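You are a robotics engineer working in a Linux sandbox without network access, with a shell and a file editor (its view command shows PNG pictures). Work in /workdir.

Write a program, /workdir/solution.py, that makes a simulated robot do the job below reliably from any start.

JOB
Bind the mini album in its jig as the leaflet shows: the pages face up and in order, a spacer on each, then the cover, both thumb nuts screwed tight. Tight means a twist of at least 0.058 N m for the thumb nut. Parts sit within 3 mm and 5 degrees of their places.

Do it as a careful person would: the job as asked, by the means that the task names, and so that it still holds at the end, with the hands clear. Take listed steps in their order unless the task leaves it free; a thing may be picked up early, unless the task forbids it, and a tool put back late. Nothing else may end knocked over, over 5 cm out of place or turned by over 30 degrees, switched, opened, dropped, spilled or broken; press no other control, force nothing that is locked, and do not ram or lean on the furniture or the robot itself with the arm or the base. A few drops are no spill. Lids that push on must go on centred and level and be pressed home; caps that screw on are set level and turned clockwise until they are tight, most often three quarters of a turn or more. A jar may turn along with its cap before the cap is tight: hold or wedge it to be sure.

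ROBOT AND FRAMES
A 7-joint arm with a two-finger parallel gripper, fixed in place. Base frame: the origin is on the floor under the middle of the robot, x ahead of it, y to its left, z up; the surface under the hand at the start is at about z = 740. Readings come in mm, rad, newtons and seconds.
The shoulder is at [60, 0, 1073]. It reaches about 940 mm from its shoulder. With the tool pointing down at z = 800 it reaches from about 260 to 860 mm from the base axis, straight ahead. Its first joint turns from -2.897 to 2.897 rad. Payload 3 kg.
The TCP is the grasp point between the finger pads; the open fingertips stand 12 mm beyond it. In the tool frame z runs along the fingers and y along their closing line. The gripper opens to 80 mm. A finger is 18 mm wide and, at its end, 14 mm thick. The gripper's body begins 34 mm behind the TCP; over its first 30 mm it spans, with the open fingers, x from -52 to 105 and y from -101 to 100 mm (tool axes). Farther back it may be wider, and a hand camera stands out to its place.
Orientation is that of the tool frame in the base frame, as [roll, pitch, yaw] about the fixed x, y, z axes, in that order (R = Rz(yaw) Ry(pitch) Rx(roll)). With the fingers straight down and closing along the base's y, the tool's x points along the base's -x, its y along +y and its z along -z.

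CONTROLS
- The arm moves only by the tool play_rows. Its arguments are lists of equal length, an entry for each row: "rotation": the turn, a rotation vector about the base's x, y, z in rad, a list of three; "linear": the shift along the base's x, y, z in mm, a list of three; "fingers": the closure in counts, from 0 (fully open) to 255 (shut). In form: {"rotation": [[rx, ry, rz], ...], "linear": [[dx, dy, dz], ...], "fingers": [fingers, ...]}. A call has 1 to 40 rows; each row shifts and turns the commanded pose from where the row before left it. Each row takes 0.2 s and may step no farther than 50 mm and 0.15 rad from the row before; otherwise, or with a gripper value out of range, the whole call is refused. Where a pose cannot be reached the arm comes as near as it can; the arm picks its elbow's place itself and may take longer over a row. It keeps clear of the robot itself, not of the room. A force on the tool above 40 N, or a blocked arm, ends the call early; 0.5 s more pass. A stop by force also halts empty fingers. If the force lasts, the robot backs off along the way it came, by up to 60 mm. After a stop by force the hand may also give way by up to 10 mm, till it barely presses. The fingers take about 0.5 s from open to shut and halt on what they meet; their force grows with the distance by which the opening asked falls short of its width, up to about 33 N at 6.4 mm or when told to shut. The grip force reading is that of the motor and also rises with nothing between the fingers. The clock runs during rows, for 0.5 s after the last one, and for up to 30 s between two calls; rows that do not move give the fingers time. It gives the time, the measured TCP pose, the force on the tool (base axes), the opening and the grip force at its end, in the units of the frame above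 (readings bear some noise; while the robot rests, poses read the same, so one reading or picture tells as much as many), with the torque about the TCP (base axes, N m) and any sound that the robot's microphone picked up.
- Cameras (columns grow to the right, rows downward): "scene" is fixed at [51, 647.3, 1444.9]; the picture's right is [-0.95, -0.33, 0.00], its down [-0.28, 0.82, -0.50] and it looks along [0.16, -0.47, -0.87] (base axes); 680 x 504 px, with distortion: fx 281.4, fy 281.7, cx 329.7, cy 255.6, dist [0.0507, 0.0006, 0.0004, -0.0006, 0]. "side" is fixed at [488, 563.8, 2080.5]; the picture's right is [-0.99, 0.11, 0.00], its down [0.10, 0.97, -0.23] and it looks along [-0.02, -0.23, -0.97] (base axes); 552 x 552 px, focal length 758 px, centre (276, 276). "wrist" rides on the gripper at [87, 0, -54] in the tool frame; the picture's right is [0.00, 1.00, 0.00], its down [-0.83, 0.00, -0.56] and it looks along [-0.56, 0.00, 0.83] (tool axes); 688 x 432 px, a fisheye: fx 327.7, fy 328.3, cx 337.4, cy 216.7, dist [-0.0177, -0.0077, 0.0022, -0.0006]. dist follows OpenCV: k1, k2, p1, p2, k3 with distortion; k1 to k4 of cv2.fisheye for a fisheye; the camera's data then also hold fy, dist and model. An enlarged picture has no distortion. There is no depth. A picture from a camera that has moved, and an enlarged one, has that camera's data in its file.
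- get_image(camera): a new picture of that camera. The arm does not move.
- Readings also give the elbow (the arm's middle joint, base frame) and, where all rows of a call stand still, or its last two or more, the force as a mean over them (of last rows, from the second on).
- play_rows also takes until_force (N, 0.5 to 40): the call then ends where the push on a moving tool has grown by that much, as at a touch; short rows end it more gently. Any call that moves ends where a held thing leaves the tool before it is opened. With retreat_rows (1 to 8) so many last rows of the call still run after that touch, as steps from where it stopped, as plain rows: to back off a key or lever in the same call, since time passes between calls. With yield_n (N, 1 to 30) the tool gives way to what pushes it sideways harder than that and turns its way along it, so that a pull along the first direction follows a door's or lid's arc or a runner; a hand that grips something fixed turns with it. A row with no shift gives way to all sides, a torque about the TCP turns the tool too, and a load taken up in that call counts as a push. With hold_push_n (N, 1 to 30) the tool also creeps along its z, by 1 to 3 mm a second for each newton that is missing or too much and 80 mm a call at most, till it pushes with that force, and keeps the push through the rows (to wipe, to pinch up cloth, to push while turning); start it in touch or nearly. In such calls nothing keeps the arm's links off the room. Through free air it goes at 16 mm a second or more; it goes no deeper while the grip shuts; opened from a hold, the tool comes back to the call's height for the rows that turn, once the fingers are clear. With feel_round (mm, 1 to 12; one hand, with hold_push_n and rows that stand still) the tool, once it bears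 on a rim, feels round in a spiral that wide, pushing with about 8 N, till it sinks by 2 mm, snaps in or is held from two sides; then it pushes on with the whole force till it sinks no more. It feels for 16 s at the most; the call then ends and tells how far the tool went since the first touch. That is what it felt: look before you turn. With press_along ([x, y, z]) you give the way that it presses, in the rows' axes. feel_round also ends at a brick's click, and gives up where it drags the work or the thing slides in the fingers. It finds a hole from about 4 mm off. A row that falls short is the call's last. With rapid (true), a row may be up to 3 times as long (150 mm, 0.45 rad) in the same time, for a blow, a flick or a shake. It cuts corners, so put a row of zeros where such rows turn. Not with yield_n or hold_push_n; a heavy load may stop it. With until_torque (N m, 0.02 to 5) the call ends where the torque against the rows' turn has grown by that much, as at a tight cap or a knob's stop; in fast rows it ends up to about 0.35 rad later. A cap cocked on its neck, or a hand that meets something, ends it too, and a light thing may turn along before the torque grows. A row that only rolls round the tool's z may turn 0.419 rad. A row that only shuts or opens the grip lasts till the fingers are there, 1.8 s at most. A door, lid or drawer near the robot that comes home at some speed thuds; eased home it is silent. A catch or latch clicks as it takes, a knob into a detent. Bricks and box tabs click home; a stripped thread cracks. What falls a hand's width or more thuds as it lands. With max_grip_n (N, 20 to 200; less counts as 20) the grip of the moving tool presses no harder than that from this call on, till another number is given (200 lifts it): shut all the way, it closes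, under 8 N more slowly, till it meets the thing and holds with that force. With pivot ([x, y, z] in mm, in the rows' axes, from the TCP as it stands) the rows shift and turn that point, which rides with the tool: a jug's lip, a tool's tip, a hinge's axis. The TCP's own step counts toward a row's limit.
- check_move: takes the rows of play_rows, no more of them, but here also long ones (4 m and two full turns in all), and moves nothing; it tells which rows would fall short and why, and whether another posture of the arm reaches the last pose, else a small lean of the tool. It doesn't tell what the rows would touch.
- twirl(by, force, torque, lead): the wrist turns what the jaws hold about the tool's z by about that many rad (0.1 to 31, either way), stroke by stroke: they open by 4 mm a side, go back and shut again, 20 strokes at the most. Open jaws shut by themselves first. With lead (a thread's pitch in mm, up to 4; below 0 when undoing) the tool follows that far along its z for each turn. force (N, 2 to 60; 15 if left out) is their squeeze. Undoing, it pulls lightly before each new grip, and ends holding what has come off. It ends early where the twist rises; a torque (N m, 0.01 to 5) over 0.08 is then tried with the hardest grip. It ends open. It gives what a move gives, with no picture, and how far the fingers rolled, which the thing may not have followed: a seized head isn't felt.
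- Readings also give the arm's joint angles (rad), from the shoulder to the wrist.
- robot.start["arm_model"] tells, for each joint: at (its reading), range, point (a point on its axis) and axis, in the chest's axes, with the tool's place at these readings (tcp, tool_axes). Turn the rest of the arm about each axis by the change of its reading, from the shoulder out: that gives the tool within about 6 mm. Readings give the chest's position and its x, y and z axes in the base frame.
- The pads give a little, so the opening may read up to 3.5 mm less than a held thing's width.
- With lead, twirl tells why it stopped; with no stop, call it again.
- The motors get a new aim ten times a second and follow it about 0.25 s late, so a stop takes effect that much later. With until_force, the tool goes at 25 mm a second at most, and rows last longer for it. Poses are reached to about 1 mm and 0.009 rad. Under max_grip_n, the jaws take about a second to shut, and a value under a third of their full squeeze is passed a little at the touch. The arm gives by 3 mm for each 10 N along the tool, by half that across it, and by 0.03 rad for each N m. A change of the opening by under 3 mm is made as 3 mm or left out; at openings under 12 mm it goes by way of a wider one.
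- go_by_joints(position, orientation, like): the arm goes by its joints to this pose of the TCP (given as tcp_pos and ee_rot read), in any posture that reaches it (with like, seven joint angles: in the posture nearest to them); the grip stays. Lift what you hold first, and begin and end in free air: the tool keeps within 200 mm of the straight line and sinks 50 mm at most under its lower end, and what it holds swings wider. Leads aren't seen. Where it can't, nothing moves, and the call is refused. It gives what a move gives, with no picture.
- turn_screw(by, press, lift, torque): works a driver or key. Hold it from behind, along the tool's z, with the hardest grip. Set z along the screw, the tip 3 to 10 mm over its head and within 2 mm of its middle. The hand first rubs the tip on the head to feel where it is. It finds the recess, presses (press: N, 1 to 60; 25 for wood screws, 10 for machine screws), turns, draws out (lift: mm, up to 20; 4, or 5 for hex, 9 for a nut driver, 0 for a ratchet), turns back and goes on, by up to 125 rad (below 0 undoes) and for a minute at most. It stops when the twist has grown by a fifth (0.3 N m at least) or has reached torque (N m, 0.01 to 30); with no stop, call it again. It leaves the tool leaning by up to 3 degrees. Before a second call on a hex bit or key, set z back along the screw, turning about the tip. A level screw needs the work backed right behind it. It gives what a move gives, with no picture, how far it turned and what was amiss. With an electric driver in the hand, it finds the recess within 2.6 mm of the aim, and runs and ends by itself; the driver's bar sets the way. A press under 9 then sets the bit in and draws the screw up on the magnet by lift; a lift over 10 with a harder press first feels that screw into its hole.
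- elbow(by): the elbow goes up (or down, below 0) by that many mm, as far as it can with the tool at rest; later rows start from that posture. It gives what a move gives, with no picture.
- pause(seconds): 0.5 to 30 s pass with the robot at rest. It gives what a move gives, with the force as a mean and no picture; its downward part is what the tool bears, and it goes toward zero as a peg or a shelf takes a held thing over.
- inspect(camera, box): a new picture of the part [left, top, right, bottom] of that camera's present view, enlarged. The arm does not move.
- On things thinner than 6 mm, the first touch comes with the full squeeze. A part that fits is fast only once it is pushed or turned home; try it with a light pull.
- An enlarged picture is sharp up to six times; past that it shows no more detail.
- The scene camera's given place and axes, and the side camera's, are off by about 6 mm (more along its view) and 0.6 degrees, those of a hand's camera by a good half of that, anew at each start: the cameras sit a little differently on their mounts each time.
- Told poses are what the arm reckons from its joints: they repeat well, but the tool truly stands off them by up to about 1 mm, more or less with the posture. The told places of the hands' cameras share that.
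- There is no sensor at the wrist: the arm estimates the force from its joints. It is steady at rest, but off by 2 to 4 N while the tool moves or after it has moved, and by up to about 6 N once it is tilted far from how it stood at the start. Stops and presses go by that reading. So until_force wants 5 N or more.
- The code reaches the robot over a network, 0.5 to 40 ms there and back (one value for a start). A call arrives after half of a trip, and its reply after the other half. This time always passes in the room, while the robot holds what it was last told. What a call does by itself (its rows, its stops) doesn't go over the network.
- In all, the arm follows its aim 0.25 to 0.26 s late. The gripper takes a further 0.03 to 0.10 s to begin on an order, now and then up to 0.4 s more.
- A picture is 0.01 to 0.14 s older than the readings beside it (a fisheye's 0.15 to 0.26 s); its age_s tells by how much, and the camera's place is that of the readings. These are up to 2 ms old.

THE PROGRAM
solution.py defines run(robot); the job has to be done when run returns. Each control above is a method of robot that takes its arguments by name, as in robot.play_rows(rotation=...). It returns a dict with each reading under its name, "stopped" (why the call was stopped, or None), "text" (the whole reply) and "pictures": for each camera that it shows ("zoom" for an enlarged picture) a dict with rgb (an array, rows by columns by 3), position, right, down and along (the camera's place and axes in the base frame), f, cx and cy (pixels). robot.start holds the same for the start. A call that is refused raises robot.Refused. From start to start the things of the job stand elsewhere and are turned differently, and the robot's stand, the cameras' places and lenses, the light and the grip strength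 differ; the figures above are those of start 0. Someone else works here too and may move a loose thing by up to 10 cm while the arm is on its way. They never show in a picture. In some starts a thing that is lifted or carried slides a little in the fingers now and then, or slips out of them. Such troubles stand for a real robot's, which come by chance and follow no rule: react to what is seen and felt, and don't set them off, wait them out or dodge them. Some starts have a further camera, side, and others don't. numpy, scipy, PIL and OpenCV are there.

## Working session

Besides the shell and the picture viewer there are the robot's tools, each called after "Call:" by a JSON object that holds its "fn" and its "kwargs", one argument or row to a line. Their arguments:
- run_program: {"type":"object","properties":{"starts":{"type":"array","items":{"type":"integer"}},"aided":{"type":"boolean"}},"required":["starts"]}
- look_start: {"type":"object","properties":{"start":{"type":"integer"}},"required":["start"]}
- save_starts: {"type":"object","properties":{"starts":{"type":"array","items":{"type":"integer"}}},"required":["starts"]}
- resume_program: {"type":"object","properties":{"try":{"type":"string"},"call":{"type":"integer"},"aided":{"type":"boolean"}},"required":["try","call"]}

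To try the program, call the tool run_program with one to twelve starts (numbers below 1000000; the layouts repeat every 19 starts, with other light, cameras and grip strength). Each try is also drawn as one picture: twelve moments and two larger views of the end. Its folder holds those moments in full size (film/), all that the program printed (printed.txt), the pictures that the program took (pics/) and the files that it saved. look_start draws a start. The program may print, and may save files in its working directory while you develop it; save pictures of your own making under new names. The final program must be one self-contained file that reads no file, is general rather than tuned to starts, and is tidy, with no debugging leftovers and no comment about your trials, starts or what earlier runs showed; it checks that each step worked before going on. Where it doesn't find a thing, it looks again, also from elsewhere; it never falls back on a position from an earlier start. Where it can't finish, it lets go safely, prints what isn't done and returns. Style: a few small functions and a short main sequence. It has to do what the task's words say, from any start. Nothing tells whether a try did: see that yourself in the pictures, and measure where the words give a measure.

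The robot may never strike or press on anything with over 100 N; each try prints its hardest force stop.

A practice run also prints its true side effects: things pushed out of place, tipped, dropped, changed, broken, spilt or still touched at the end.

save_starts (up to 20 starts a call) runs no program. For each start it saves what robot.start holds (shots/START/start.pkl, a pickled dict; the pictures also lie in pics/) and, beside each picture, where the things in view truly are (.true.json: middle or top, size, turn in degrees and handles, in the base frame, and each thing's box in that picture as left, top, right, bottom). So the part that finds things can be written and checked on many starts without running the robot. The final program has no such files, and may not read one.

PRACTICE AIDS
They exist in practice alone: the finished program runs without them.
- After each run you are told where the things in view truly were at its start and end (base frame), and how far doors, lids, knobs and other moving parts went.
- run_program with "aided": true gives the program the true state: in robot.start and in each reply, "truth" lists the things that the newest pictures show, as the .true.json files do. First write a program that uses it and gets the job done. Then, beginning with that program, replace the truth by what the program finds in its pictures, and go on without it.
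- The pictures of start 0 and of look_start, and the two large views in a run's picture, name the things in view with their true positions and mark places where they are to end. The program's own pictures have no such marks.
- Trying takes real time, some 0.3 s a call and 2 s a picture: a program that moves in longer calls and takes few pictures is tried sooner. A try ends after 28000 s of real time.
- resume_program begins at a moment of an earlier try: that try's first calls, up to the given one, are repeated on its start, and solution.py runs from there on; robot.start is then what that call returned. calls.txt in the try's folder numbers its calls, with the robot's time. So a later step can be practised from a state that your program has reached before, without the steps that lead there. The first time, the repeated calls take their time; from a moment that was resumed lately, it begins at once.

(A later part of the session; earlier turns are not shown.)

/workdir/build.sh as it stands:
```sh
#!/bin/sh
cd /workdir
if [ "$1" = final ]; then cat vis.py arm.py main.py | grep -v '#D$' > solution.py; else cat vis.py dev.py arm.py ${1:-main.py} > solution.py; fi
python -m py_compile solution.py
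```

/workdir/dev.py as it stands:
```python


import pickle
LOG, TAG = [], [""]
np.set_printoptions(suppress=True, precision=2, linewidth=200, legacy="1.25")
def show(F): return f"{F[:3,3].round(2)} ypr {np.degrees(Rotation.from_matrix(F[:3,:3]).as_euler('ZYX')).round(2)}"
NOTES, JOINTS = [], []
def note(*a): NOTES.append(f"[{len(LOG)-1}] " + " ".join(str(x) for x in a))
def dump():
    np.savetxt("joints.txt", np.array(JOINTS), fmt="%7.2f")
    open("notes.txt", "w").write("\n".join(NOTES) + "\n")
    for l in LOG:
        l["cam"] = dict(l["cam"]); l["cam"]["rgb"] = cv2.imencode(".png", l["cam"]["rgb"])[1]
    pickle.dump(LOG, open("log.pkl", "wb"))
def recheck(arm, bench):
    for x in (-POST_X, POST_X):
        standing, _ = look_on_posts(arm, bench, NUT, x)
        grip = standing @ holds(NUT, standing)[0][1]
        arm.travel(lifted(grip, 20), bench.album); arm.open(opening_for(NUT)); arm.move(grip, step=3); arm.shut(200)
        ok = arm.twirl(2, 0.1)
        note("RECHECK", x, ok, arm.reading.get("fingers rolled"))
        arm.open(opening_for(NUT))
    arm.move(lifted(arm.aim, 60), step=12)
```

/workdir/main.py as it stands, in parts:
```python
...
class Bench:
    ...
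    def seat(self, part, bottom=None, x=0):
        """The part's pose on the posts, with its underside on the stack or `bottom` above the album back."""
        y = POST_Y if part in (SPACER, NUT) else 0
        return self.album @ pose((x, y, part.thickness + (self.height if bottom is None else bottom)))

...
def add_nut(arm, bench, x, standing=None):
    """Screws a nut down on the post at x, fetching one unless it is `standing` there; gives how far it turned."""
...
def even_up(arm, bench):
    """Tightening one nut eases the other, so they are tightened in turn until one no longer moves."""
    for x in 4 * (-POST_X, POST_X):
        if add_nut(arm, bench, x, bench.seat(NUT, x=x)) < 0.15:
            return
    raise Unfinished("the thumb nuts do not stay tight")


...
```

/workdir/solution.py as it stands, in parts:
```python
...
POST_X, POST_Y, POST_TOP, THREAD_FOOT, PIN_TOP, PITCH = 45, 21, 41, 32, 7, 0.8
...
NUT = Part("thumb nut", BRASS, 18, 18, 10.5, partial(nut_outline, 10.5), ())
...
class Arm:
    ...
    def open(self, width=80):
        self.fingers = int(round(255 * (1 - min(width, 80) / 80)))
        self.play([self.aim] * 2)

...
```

View /workdir/v/a.png

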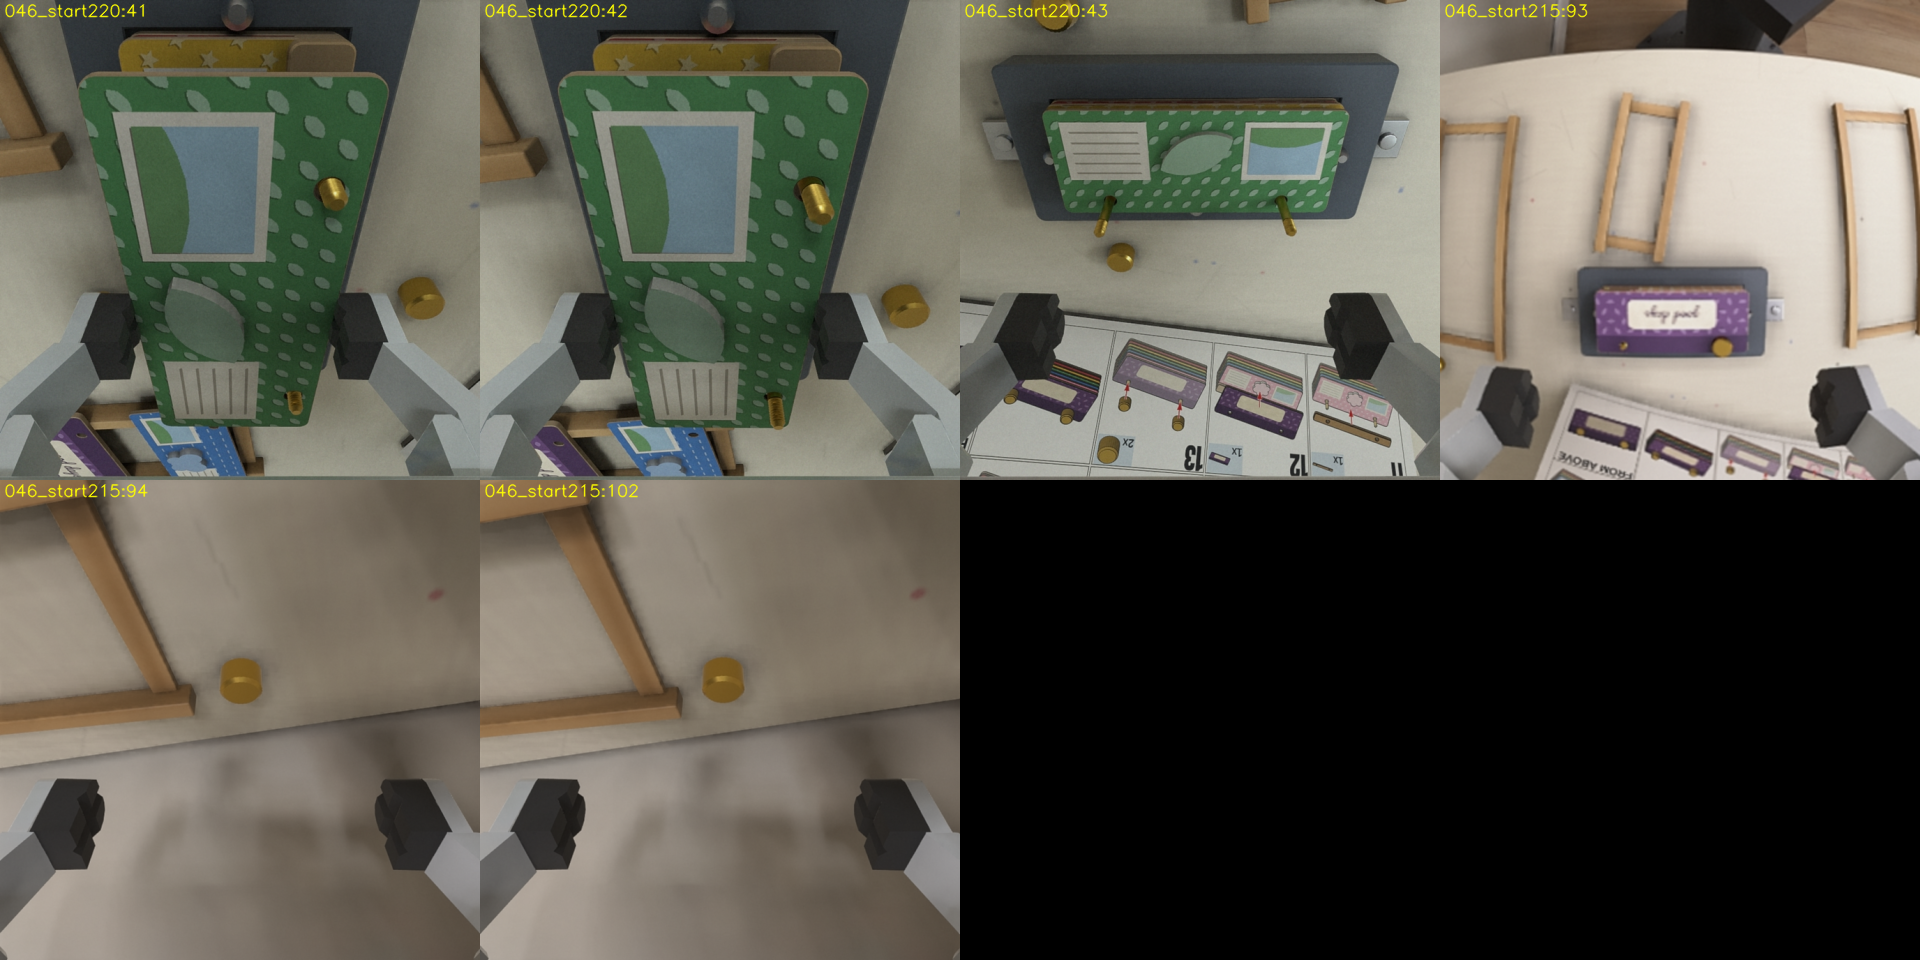

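```bash
cd /workdir; sed -n 60,520p vis.py
```

```text
inverse = np.linalg.inv
HALF_TURN = pose(turn=np.pi * UP)
QUARTER_TURN = pose(turn=np.pi / 2 * UP)


def grid(xs, ys, z=0.0):
    return np.dstack(np.broadcast_arrays(*np.meshgrid(xs, ys), z))


def block(xs, ys, zs, step):
    """Points that fill a box, given by its spans along x, y and z."""
    ticks = [np.linspace(low, high, int(np.ceil((high - low) / step)) + 1) for low, high in (xs, ys, zs)]
    return np.stack(np.meshgrid(*ticks), -1).reshape(-1, 3)


# ---- The shapes and colours of the parts ----

def box_edge(left, right, low, high, step=2.0, corner=4.0):
    """Points along a rectangle's straight sides: rows of x, y and the outward normal."""
    xs, ys = np.arange(left + corner, right - corner, step), np.arange(low + corner, high - corner, step / 2)
    xs, ys = xs + (left + right - xs[0] - xs[-1]) / 2, ys + (low + high - ys[0] - ys[-1]) / 2
    return [np.array([(x, low, 0, -1) for x in xs]), np.array([(x, high, 0, 1) for x in xs]),
            np.array([(left, y, -1, 0) for y in ys]), np.array([(right, y, 1, 0) for y in ys])]


def ring_edge(x, y, radius, count=24):
    angles = np.arange(count) * 2 * np.pi / count
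    normals = np.c_[np.cos(angles), np.sin(angles)]
    return [np.c_[(x, y) + radius * normals, normals]]


def inward(edges):
    return [edge * (1, 1, -1, -1) for edge in edges]


def flat_outline(edges, wall, eye):
    """Rows of x, y, z and the outward normal. Where a wall faces the eye, its colour ends at its foot."""
    return [np.insert(edge, 2, -wall * (((eye[:2] - edge[:, :2]) * edge[:, 2:]).sum(1) > 0), 1) for edge in edges]


def posts_outline(eye):
    """The flanks and tapered ends of the posts' threads, in the album back's frame."""
    steps, outline = np.linspace(-3, 3, 49), []
    for x in (-POST_X, POST_X):
        angles = np.arctan2(POST_Y - eye[1], x - eye[0]) + np.clip(steps, -1, 1) * np.pi / 2
        normals = np.c_[np.cos(angles), np.sin(angles)]
        points = np.c_[(x, POST_Y) + 2.5 * normals, POST_TOP - 1.2 - 3 * np.maximum(abs(steps) - 1, 0)]
        hidden = (((eye - points) * np.insert(normals, 2, 1 / 1.7, 1)).sum(1) < 0) & (abs(steps) < 1)
        outline.append(np.c_[points + hidden[:, None] * np.insert(-normals, 2, 1.7, 1), normals])
    return outline


def nut_outline(wall, eye):
    """The foot of the nut's wall on the near side and its chamfered top on the far side."""
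    (ring,) = flat_outline(ring_edge(0, 0, 9, 48), wall, eye)
    slope = np.insert(ring[:, 3:], 2, 1, 1)
    hidden = ((eye - ring[:, :3]) * slope).sum(1) < 0
    ring[hidden, :3] += slope[hidden] * (-1.5, -1.5, 1.5)
    return [ring]


Part = namedtuple("Part", "name colour length width thickness outline cards")


def board(name, colour, thickness, cards=(), width=58, wall=0):
    """A flat part. Its frame lies in the middle of its top face, with y toward the holes."""
    edges = box_edge(-70, 70, -width / 2, width / 2)
    for card in cards:
        edges += inward(box_edge(*card))
    if cards:
        edges += inward(ring_edge(-POST_X, POST_Y, 3.4) + ring_edge(POST_X, POST_Y, 3.4))
    return Part(name, colour, 140, width, thickness, partial(flat_outline, edges, wall), cards)


CARDS = [(-63, -23, -23.2, 8), (23, 63.2, -23.2, 8)]
BRASS = (0.19, -0.70)
HEART = board("heart page", (0.71, 0.07), 2, CARDS)
STAR = board("star page", (0.14, -0.76), 2, CARDS)
LEAF = board("leaf page", (-0.36, -0.25), 2, CARDS)
BUTTERFLY = board("butterfly page", (-0.40, 0.39), 2, CARDS)
FLOWER = board("flower page", (0.30, 0.19), 2, CARDS)
COVER = board("album cover", (0.27, 0.45), 3, [(-40, 40.5, -22.4, 5)])
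BACK = board("album back", (0.28, 0.46), 3)
SPACER = board("spacer strip", (0.12, -0.21), 4, width=16, wall=4)
NUT = Part("thumb nut", BRASS, 18, 18, 10.5, partial(nut_outline, 10.5), ())
POSTS = Part("posts", BRASS, 0, 0, 0, posts_outline, ())


# ---- Seeing ----

class View:
    """A picture with its camera model. `mount` corrects the camera's told place."""

    def __init__(self, camera, mount=np.eye(4), white=None):
        self.camera, self.mount = camera, mount
        self.told = pose(camera["position"])
        self.told[:3, :3] = np.column_stack([camera["right"], camera["down"], camera["along"]])
        self.rgb = cv2.GaussianBlur(camera["rgb"].astype(np.float32), (0, 0), 0.7) + 8
        pixels = self.rgb[::4, ::4].reshape(-1, 3)
        pale = pixels[(pixels.min(1) > 0.65 * pixels.max(1)) & (pixels.max(1) < 258)]
        self.white = np.median(pale[pale.sum(1) >= np.percentile(pale.sum(1), 60)], 0) if white is None else white

    @property
    def frame(self):
        return self.told @ self.mount

    def project(self, points):
        camera = self.camera
        x, y, z = np.moveaxis(carry(inverse(self.frame), points), -1, 0)
        k = camera.get("dist", np.zeros(5))
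        if camera.get("model") == "fisheye":
            radius = np.hypot(x, y) + 1e-9
            angle = np.minimum(np.arctan2(radius, z), 1.5)
            scale = angle * np.polyval([*k[3::-1], 1], angle ** 2) / radius
            u, v = x * scale, y * scale
        else:
            u, v = np.clip(np.array([x, y]) / np.maximum(z, 1), -2, 2)
            r2 = u * u + v * v
            scale = np.polyval([k[4], k[1], k[0], 1], r2) + 2 * k[2] * v + 2 * k[3] * u
            u, v = u * scale + k[3] * r2, v * scale + k[2] * r2
        return np.stack([camera["cx"] + camera["f"] * u, camera["cy"] + camera.get("fy", camera["f"]) * v], -1) - 0.5

    def sample(self, pixels):
        """White-balanced colours at a 2-D array of pixel positions; white outside the picture."""
        colours = cv2.remap(self.rgb, np.float32(pixels), None, cv2.INTER_LINEAR, borderValue=self.white.tolist())
        return (colours / self.white).astype(np.float32)

    def plan(self, centre, reach, step):
        """The level plane through `centre` as seen from above: its points and their colours."""
        ticks = np.arange(-reach, reach + step, step)
        points = centre + grid(ticks, ticks)
        return points, self.sample(self.project(points))


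def chroma(colours):
    """log R/G + i log B/G, which is near zero on the bare table."""
    logs = np.log(colours)
    return logs[..., 0] - logs[..., 1] + 1j * (logs[..., 2] - logs[..., 1])


def likeness(colours, colour):
    """How much each colour has this hue and saturation, from 0 to 1."""
    ratio = chroma(colours) / complex(*colour)
    strength = np.clip((abs(ratio) - 0.35) / 0.35, 0, 1) * np.clip((2.0 - abs(ratio)) / 0.5, 0, 1)
    return (strength * np.exp(-(np.angle(ratio) / 0.3) ** 4)).astype(np.float32)


def match_edges(part, view, frame, reach):
    """Looks across each edge of the part, `reach` mm to both sides, for where its colour ends."""
    edges = part.outline(carry(inverse(frame), view.frame[:3, 3]))
    points, normals = np.vstack(edges)[:, :3], np.insert(np.vstack(edges)[:, 3:], 2, 0, 1)
    pixels = view.project(carry(frame, points))
    along = view.project(carry(frame, points + 0.1 * np.cross(UP, normals))) - pixels
    outward = view.project(carry(frame, points + 0.1 * normals)) - pixels
    across = along[:, ::-1] * (1, -1) / (np.linalg.norm(along, axis=1, keepdims=True) + 1e-9)
    per_mm = 10 * (across * outward).sum(1)
    across *= np.sign(per_mm)[:, None]
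    span = np.maximum(reach * abs(per_mm), 2.0)
    offsets = np.arange(-np.ceil(span.max()) - 3, np.ceil(span.max()) + 3.1, 0.5)
    colours = view.sample(pixels[:, None] + offsets[:, None] * across[:, None])
    for strip in np.split(colours, np.cumsum([len(edge) for edge in edges[:-1]])):
        strip[:] = gaussian_filter1d(strip, 0.7, axis=0)
    like = likeness(colours, part.colour)
    ending = np.clip(np.roll(like, 4, 1) - np.roll(like, -4, 1), 0, 1) * (abs(offsets) <= span[:, None])
    glint = 0.9 * (part.colour == BRASS) * colours.mean(2, keepdims=True)
    score = ending * np.linalg.norm(np.gradient(colours - glint, axis=1), axis=2)
    best = np.clip(score.argmax(1), 1, len(offsets) - 2)
    rows = np.arange(len(best))
    before, peak, after = (score[rows, best + k] for k in (-1, 0, 1))
    shift = offsets[best] + 0.25 * (after - before) / np.maximum(2 * peak - before - after, 1e-9)
    pixels += shift[:, None] * across
    inside = ((pixels > 4) & (pixels < np.array(view.rgb.shape[1::-1]) - 5)).all(1)
    found = inside & (ending[rows, best] > 0.35) & (before > 0) & (after > 0)
    weights = np.concatenate([np.full(len(edge), 1 / len(edge) / len(edges)) for edge in edges])
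    return points[found], pixels[found], across[found], weights[found]


def misfit(view, frame, matches, limit=1e3):
    """How many pixels each matched edge lies off the model; errors beyond `limit` count little more."""
    points, pixels, across, _ = matches
    return limit * np.arctan(((view.project(carry(frame, points)) - pixels) * across).sum(1) / limit)


# How far a fit may stray from its guess: along x, y and z in mm, and about them in rad.
LYING = np.array([3, 3, 3, 0.002, 0.002, 0.1])
LOOSE = np.array([3, 3, 3, 0.05, 0.05, 0.1])
FALLEN = np.array([10, 10, 15, 0.3, 0.3, 0.2])
SHIFTED = np.array([1, 1, 1, 1e-5, 1e-5, 0.02])
STANDING = np.array([3, 3, 0.3, 1e-5, 1e-5, 0.02])
# On the stack a spacer's wall is in shade and a nut's wall mirrors the cover, so their top faces are matched.
STACKED = np.array([1, 1, 3, 0.05, 0.01, 0.005])
TOPS = {SPACER.name: (SPACER._replace(outline=lambda eye: SPACER.outline(eye)[1:]), STACKED * (1, 1, 1, 0.01, 1, 1)),
        NUT.name: (NUT._replace(outline=partial(nut_outline, 0)), STACKED * (1, 0.02, 1, 0.01, 0.1, 1))}
NARROW, WIDE = (2, 1.2, 0.8, 0.5), (8, 4, 2.5, 1.5, 0.8, 0.5)


def fit(part, view, guess, slack=LYING, reaches=(4, 2.5, 1.5, 0.8, 0.5)):
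    """The part's pose that best explains the view, and the share of its edges that are seen there."""
    change = np.zeros(6)
    for reach in reaches:
        matches = match_edges(part, view, nudged(guess, change), reach)
        change = least_squares(lambda c: np.r_[misfit(view, nudged(guess, c), matches, 1.5 * reach), c / slack],
                               change, x_scale=[1, 1, 1, 0.01, 0.01, 0.01], max_nfev=15).x
    frame = nudged(guess, change)
    return frame, matches[3] @ (abs(misfit(view, frame, matches)) < 1.2)


def fit_aslant(part, view, guess, level_fit):
    """A part that has fallen may lean on something; that is believed where it explains the view clearly better."""
    tilts = [(0, 0, 0), (0, 0.2, 0), (0, -0.2, 0)] + [(0.4, 0, 0), (-0.4, 0, 0)] * (part is not SPACER)
    slack = FALLEN * (1, 1, 1, 0.1 if part is SPACER else 1, 1, 1)
    best = max((fit(part, view, guess @ pose(turn=tilt), slack, WIDE) for tilt in tilts), key=lambda result: result[1])
    return best if best[1] > level_fit[1] + 0.08 else level_fit


def match_album(view, guess):
    """The edges of the album back and of its posts."""
    back = fit(BACK, view, guess, reaches=(10, 6, 4, 2, 1))[0]
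    posts = fit(POSTS, view, back, reaches=(3, 2, 1))[0]
    matches = match_edges(BACK, view, back, 0.5), match_edges(POSTS, view, posts, 0.5)
    return [np.concatenate(pair) for pair in zip(*matches)]


def calibrate(views, album):
    """The wrist camera's mounting error and the album back's pose, from several views of the back."""
    matches = [match_album(view, album) for view in views]

    def errors(x):
        for view in views:
            view.mount = pose(x[:3], x[3:6])
        misfits = [misfit(view, nudged(album, x[6:]), edges, 3) for view, edges in zip(views, matches)]
        return np.concatenate([*misfits, x[8:11] / (0.05, 0.0004, 0.0004)])

    best = least_squares(errors, np.zeros(12), x_scale=[1, 1, 1, 0.01, 0.01, 0.01] * 2).x
    return pose(best[:3], best[3:6]), nudged(album, best[6:])


def beyond(part, x, y):
    """How far these points of the part's frame lie outside its outline."""
    return np.hypot(x, y) - 9 if part is NUT else np.maximum(abs(x) - part.length / 2, abs(y) - part.width / 2)


def stencil(part, yaw, step):
    """A filter that gives 1 where the part's colour fills the part's shape and nothing around it."""
    ticks = np.arange(-1, 1.001, 1 / np.ceil((np.hypot(part.length, part.width) / 2 + 8) / step))
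    ticks = ticks * (len(ticks) // 2) * step
    spot = (ticks[None] + 1j * ticks[:, None]) * np.exp(-1j * yaw)
    x, y = spot.real, spot.imag
    outside = beyond(part, x, y)
    for left, right, low, high in part.cards:
        outside[(x > left) & (x < right) & (y > low) & (y < high)] = 3
    own, other = outside < 0, (outside > 1) & (outside < 7)
    return (own / own.sum() - other / other.sum()).astype(np.float32)


def search(part, view, centre, reach, step=2.0, count=1):
    """The best places for the part, lying level at the height of `centre`: (score, pose), best first."""
    points, colours = view.plan(centre, reach, step)
    like = likeness(colours, part.colour)
    yaws = [0.0] if part is NUT else np.radians(np.arange(0, 360 if part.cards else 180, 4))
    stencils = (stencil(part, yaw, step) for yaw in yaws)
    scores = np.array([cv2.filter2D(like, -1, shape, borderType=cv2.BORDER_CONSTANT) for shape in stencils])
    best, found = scores.max(0), []
    for _ in range(count):
        row, column = np.unravel_index(best.argmax(), best.shape)
        place = level(points[row, column], yaws[scores[:, row, column].argmax()])
        found.append((best[row, column], place))
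        x, y, _ = np.moveaxis(carry(inverse(place), points), -1, 0)
        best[(abs(x) < part.length * 0.7) & (abs(y) < part.width * 0.7)] = -1
    return found


def hole_places(part, frame):
    return carry(frame, [(x, 0 if part is SPACER else POST_Y, 0) for x in (-POST_X, POST_X)])


def apart(one, other):
    """How far two poses of a spacer lie apart at its holes."""
    return np.linalg.norm(hole_places(SPACER, one) - hole_places(SPACER, other), axis=1).max()


def spine_likeness(view, part, frame):
    """How much of the line between the holes has the part's colour."""
    line = np.linspace(*hole_places(part, frame), 60)[None, 8:-8]
    return likeness(view.sample(view.project(line)), part.colour).mean()


def has_holes(view, frame):
    """Tells a spacer from a rail of the same wood."""
    spots = view.sample(view.project(carry(frame, grid((-9, 0, 9), [0], -1) + [[(-POST_X, 0, 0)], [(POST_X, 0, 0)]])))
    return np.linalg.norm(np.log(spots[:, ::2] / spots[:, 1:2]), axis=2).min() > 0.3


def by_holes(view, centre, reach):
    """Level spacers, found by their pairs of dark holes. Unlike the outline, these show on a pile, too."""
    points, colours = view.plan(centre, reach, 1)
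    shade, eye = colours.mean(2), view.frame[:3, 3]
    ring = cv2.circle(np.zeros((13, 13), np.uint8), (6, 6), 6, 1)
    labels, count = label(cv2.erode(shade * (likeness(colours, SPACER.colour) > 0.5), ring) > 1.15 * shade)
    face = grid((-66, -56, -34, -22, -11, 0, 11, 22, 34, 56, 66), (-5, 0, 5))
    for one, other in combinations([points[labels == k + 1].mean(0) for k in range(count)], 2):
        x, y, _ = other - one
        frame = level(eye + ((one + other) / 2 - eye) * 2 * POST_X / np.hypot(x, y), np.arctan2(y, x))
        wood = likeness(view.sample(view.project(carry(frame, face))), SPACER.colour)
        if abs(frame[2, 3] - centre[2]) < 15 and wood.min() > 0.5:
            yield frame


def aligned(frame, model):
    """A spacer's pose, turned end for end if that brings its y nearer to the model's."""
    return frame if frame[:3, 1] @ model[:3, 1] > 0 else frame @ HALF_TURN


def fit_close(part, view, guess):
    """The part's pose in a view from close by, or None. A spacer's holes overrule an outline that they do not fit."""
    frame, share = fit(part, view, guess, STANDING if part is NUT else LOOSE, WIDE)
    if part is NUT and share < 0.3:
        spot = search(NUT, view, frame[:3, 3], 30, 1)[0][1]
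        frame, share = fit(NUT, view, level(spot[:3, 3], yaw_of(frame)), STANDING, WIDE)
    note("close", part.name, round(share, 2), show(frame))  #D
    if part is SPACER:
        pairs = [aligned(pair, guess) for pair in by_holes(view, guess[:3, 3], 70)]
        pair = min(pairs, key=partial(apart, guess), default=None)
        if pair is not None: note("  holes", round(apart(pair, guess), 1), round(apart(pair, frame), 1), show(pair))  #D
        if pair is not None and apart(pair, guess) < 8:
            if share < 0.55 or tilt_of(frame) < 0.08 and apart(pair, frame) > 3:
                note("  BY HOLES")  #D
                return pair
    return frame if share >= (0.3 if part is NUT else 0.55) else None


def clutter(view, part, frame):
    """Points on the table round the part; where it is not bare, at the height of a page on its rest."""
    points, colours = view.plan(lifted(frame, -part.thickness / 2)[:3, 3], 130, 3)
    x, y, _ = np.moveaxis(carry(inverse(frame), points), -1, 0)
    points[..., 2] = np.where((abs(chroma(colours)) > 0.15) & (beyond(part, x, y) > 7), BACK_TOP, TABLE)
    return points.reshape(-1, 3)


def leaflet_points(views, album):
    """Points on and behind the leaning leaflet, from its parallax between two views side by side."""
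    ground = grid(np.arange(-800, 800, 2), np.arange(60, 760, 2))
    greys = [np.uint8(np.clip(160 * view.sample(view.project(carry(album, ground))).mean(2), 0, 255)) for view in views]
    matcher = cv2.StereoBM_create(64, 11)
    matcher.setTextureThreshold(900)
    matcher.setUniquenessRatio(25)
    matcher.setSpeckleWindowSize(150)
    matcher.setSpeckleRange(8)
    shift = matcher.compute(*greys) / 8
    eye, other = (carry(inverse(album), view.frame[:3, 3]) for view in views)
    cloud = (ground + (eye - ground) * (shift / (shift + np.linalg.norm(eye - other)))[..., None])[shift > 5][::10]
    if len(cloud) < 300:
        return np.zeros((0, 3))

    def sheet(x):
        return pose((0, x[0], 0), x[1] * UP) @ pose(turn=(x[2], 0, 0))

    best = least_squares(lambda x: carry(inverse(sheet(x)), cloud)[:, 2], (np.median(cloud[:, 1]), 0, np.pi / 2),
                         loss="cauchy", f_scale=5, x_scale=(100, 1, 1)).x
    along, _, off = carry(inverse(sheet(best)), cloud).T
    left, right = np.percentile(along[abs(off) < 6], (1, 99))
    note("leaflet", best.round(2), round(left), round(right))  #D
    layers = [grid(np.linspace(left - 5, right + 5, 50), np.arange(-20, 300, 8), z) for z in range(3, -120, -28)]
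    return carry(album @ sheet(best), layers).reshape(-1, 3)
```

```bash
cd /workdir; python - <<'EOF'
s=open('main.py').read()
old='''    """Tightening one nut eases the other, so they are tightened in turn until one no longer moves."""
    for x in 4 * (-POST_X, POST_X):
        if add_nut(arm, bench, x, bench.seat(NUT, x=x)) < 0.15:
            return
'''
new='''    """Tightening one nut eases the other, so they are tightened in turn until one no longer moves.
    The fingers can roll a little on a nut that stands still, which the later rounds allow for."""
    for count, x in enumerate(4 * (-POST_X, POST_X)):
        if add_nut(arm, bench, x, bench.seat(NUT, x=x)) < (0.15 if count < 3 else 0.6):
            return
'''
assert old in s
open('main.py','w').write(s.replace(old,new))
EOF
./build.sh final; wc -l solution.py; awk 'length>120' solution.py | wc -l; grep -nE "note\(|TAG|LOG|#D|open\(\"|pickle|truth" solution.py; python -m pyflakes solution.py 2>&1 | head
```

```text
1003 solution.py
0
python3.13: No module named pyflakes
```

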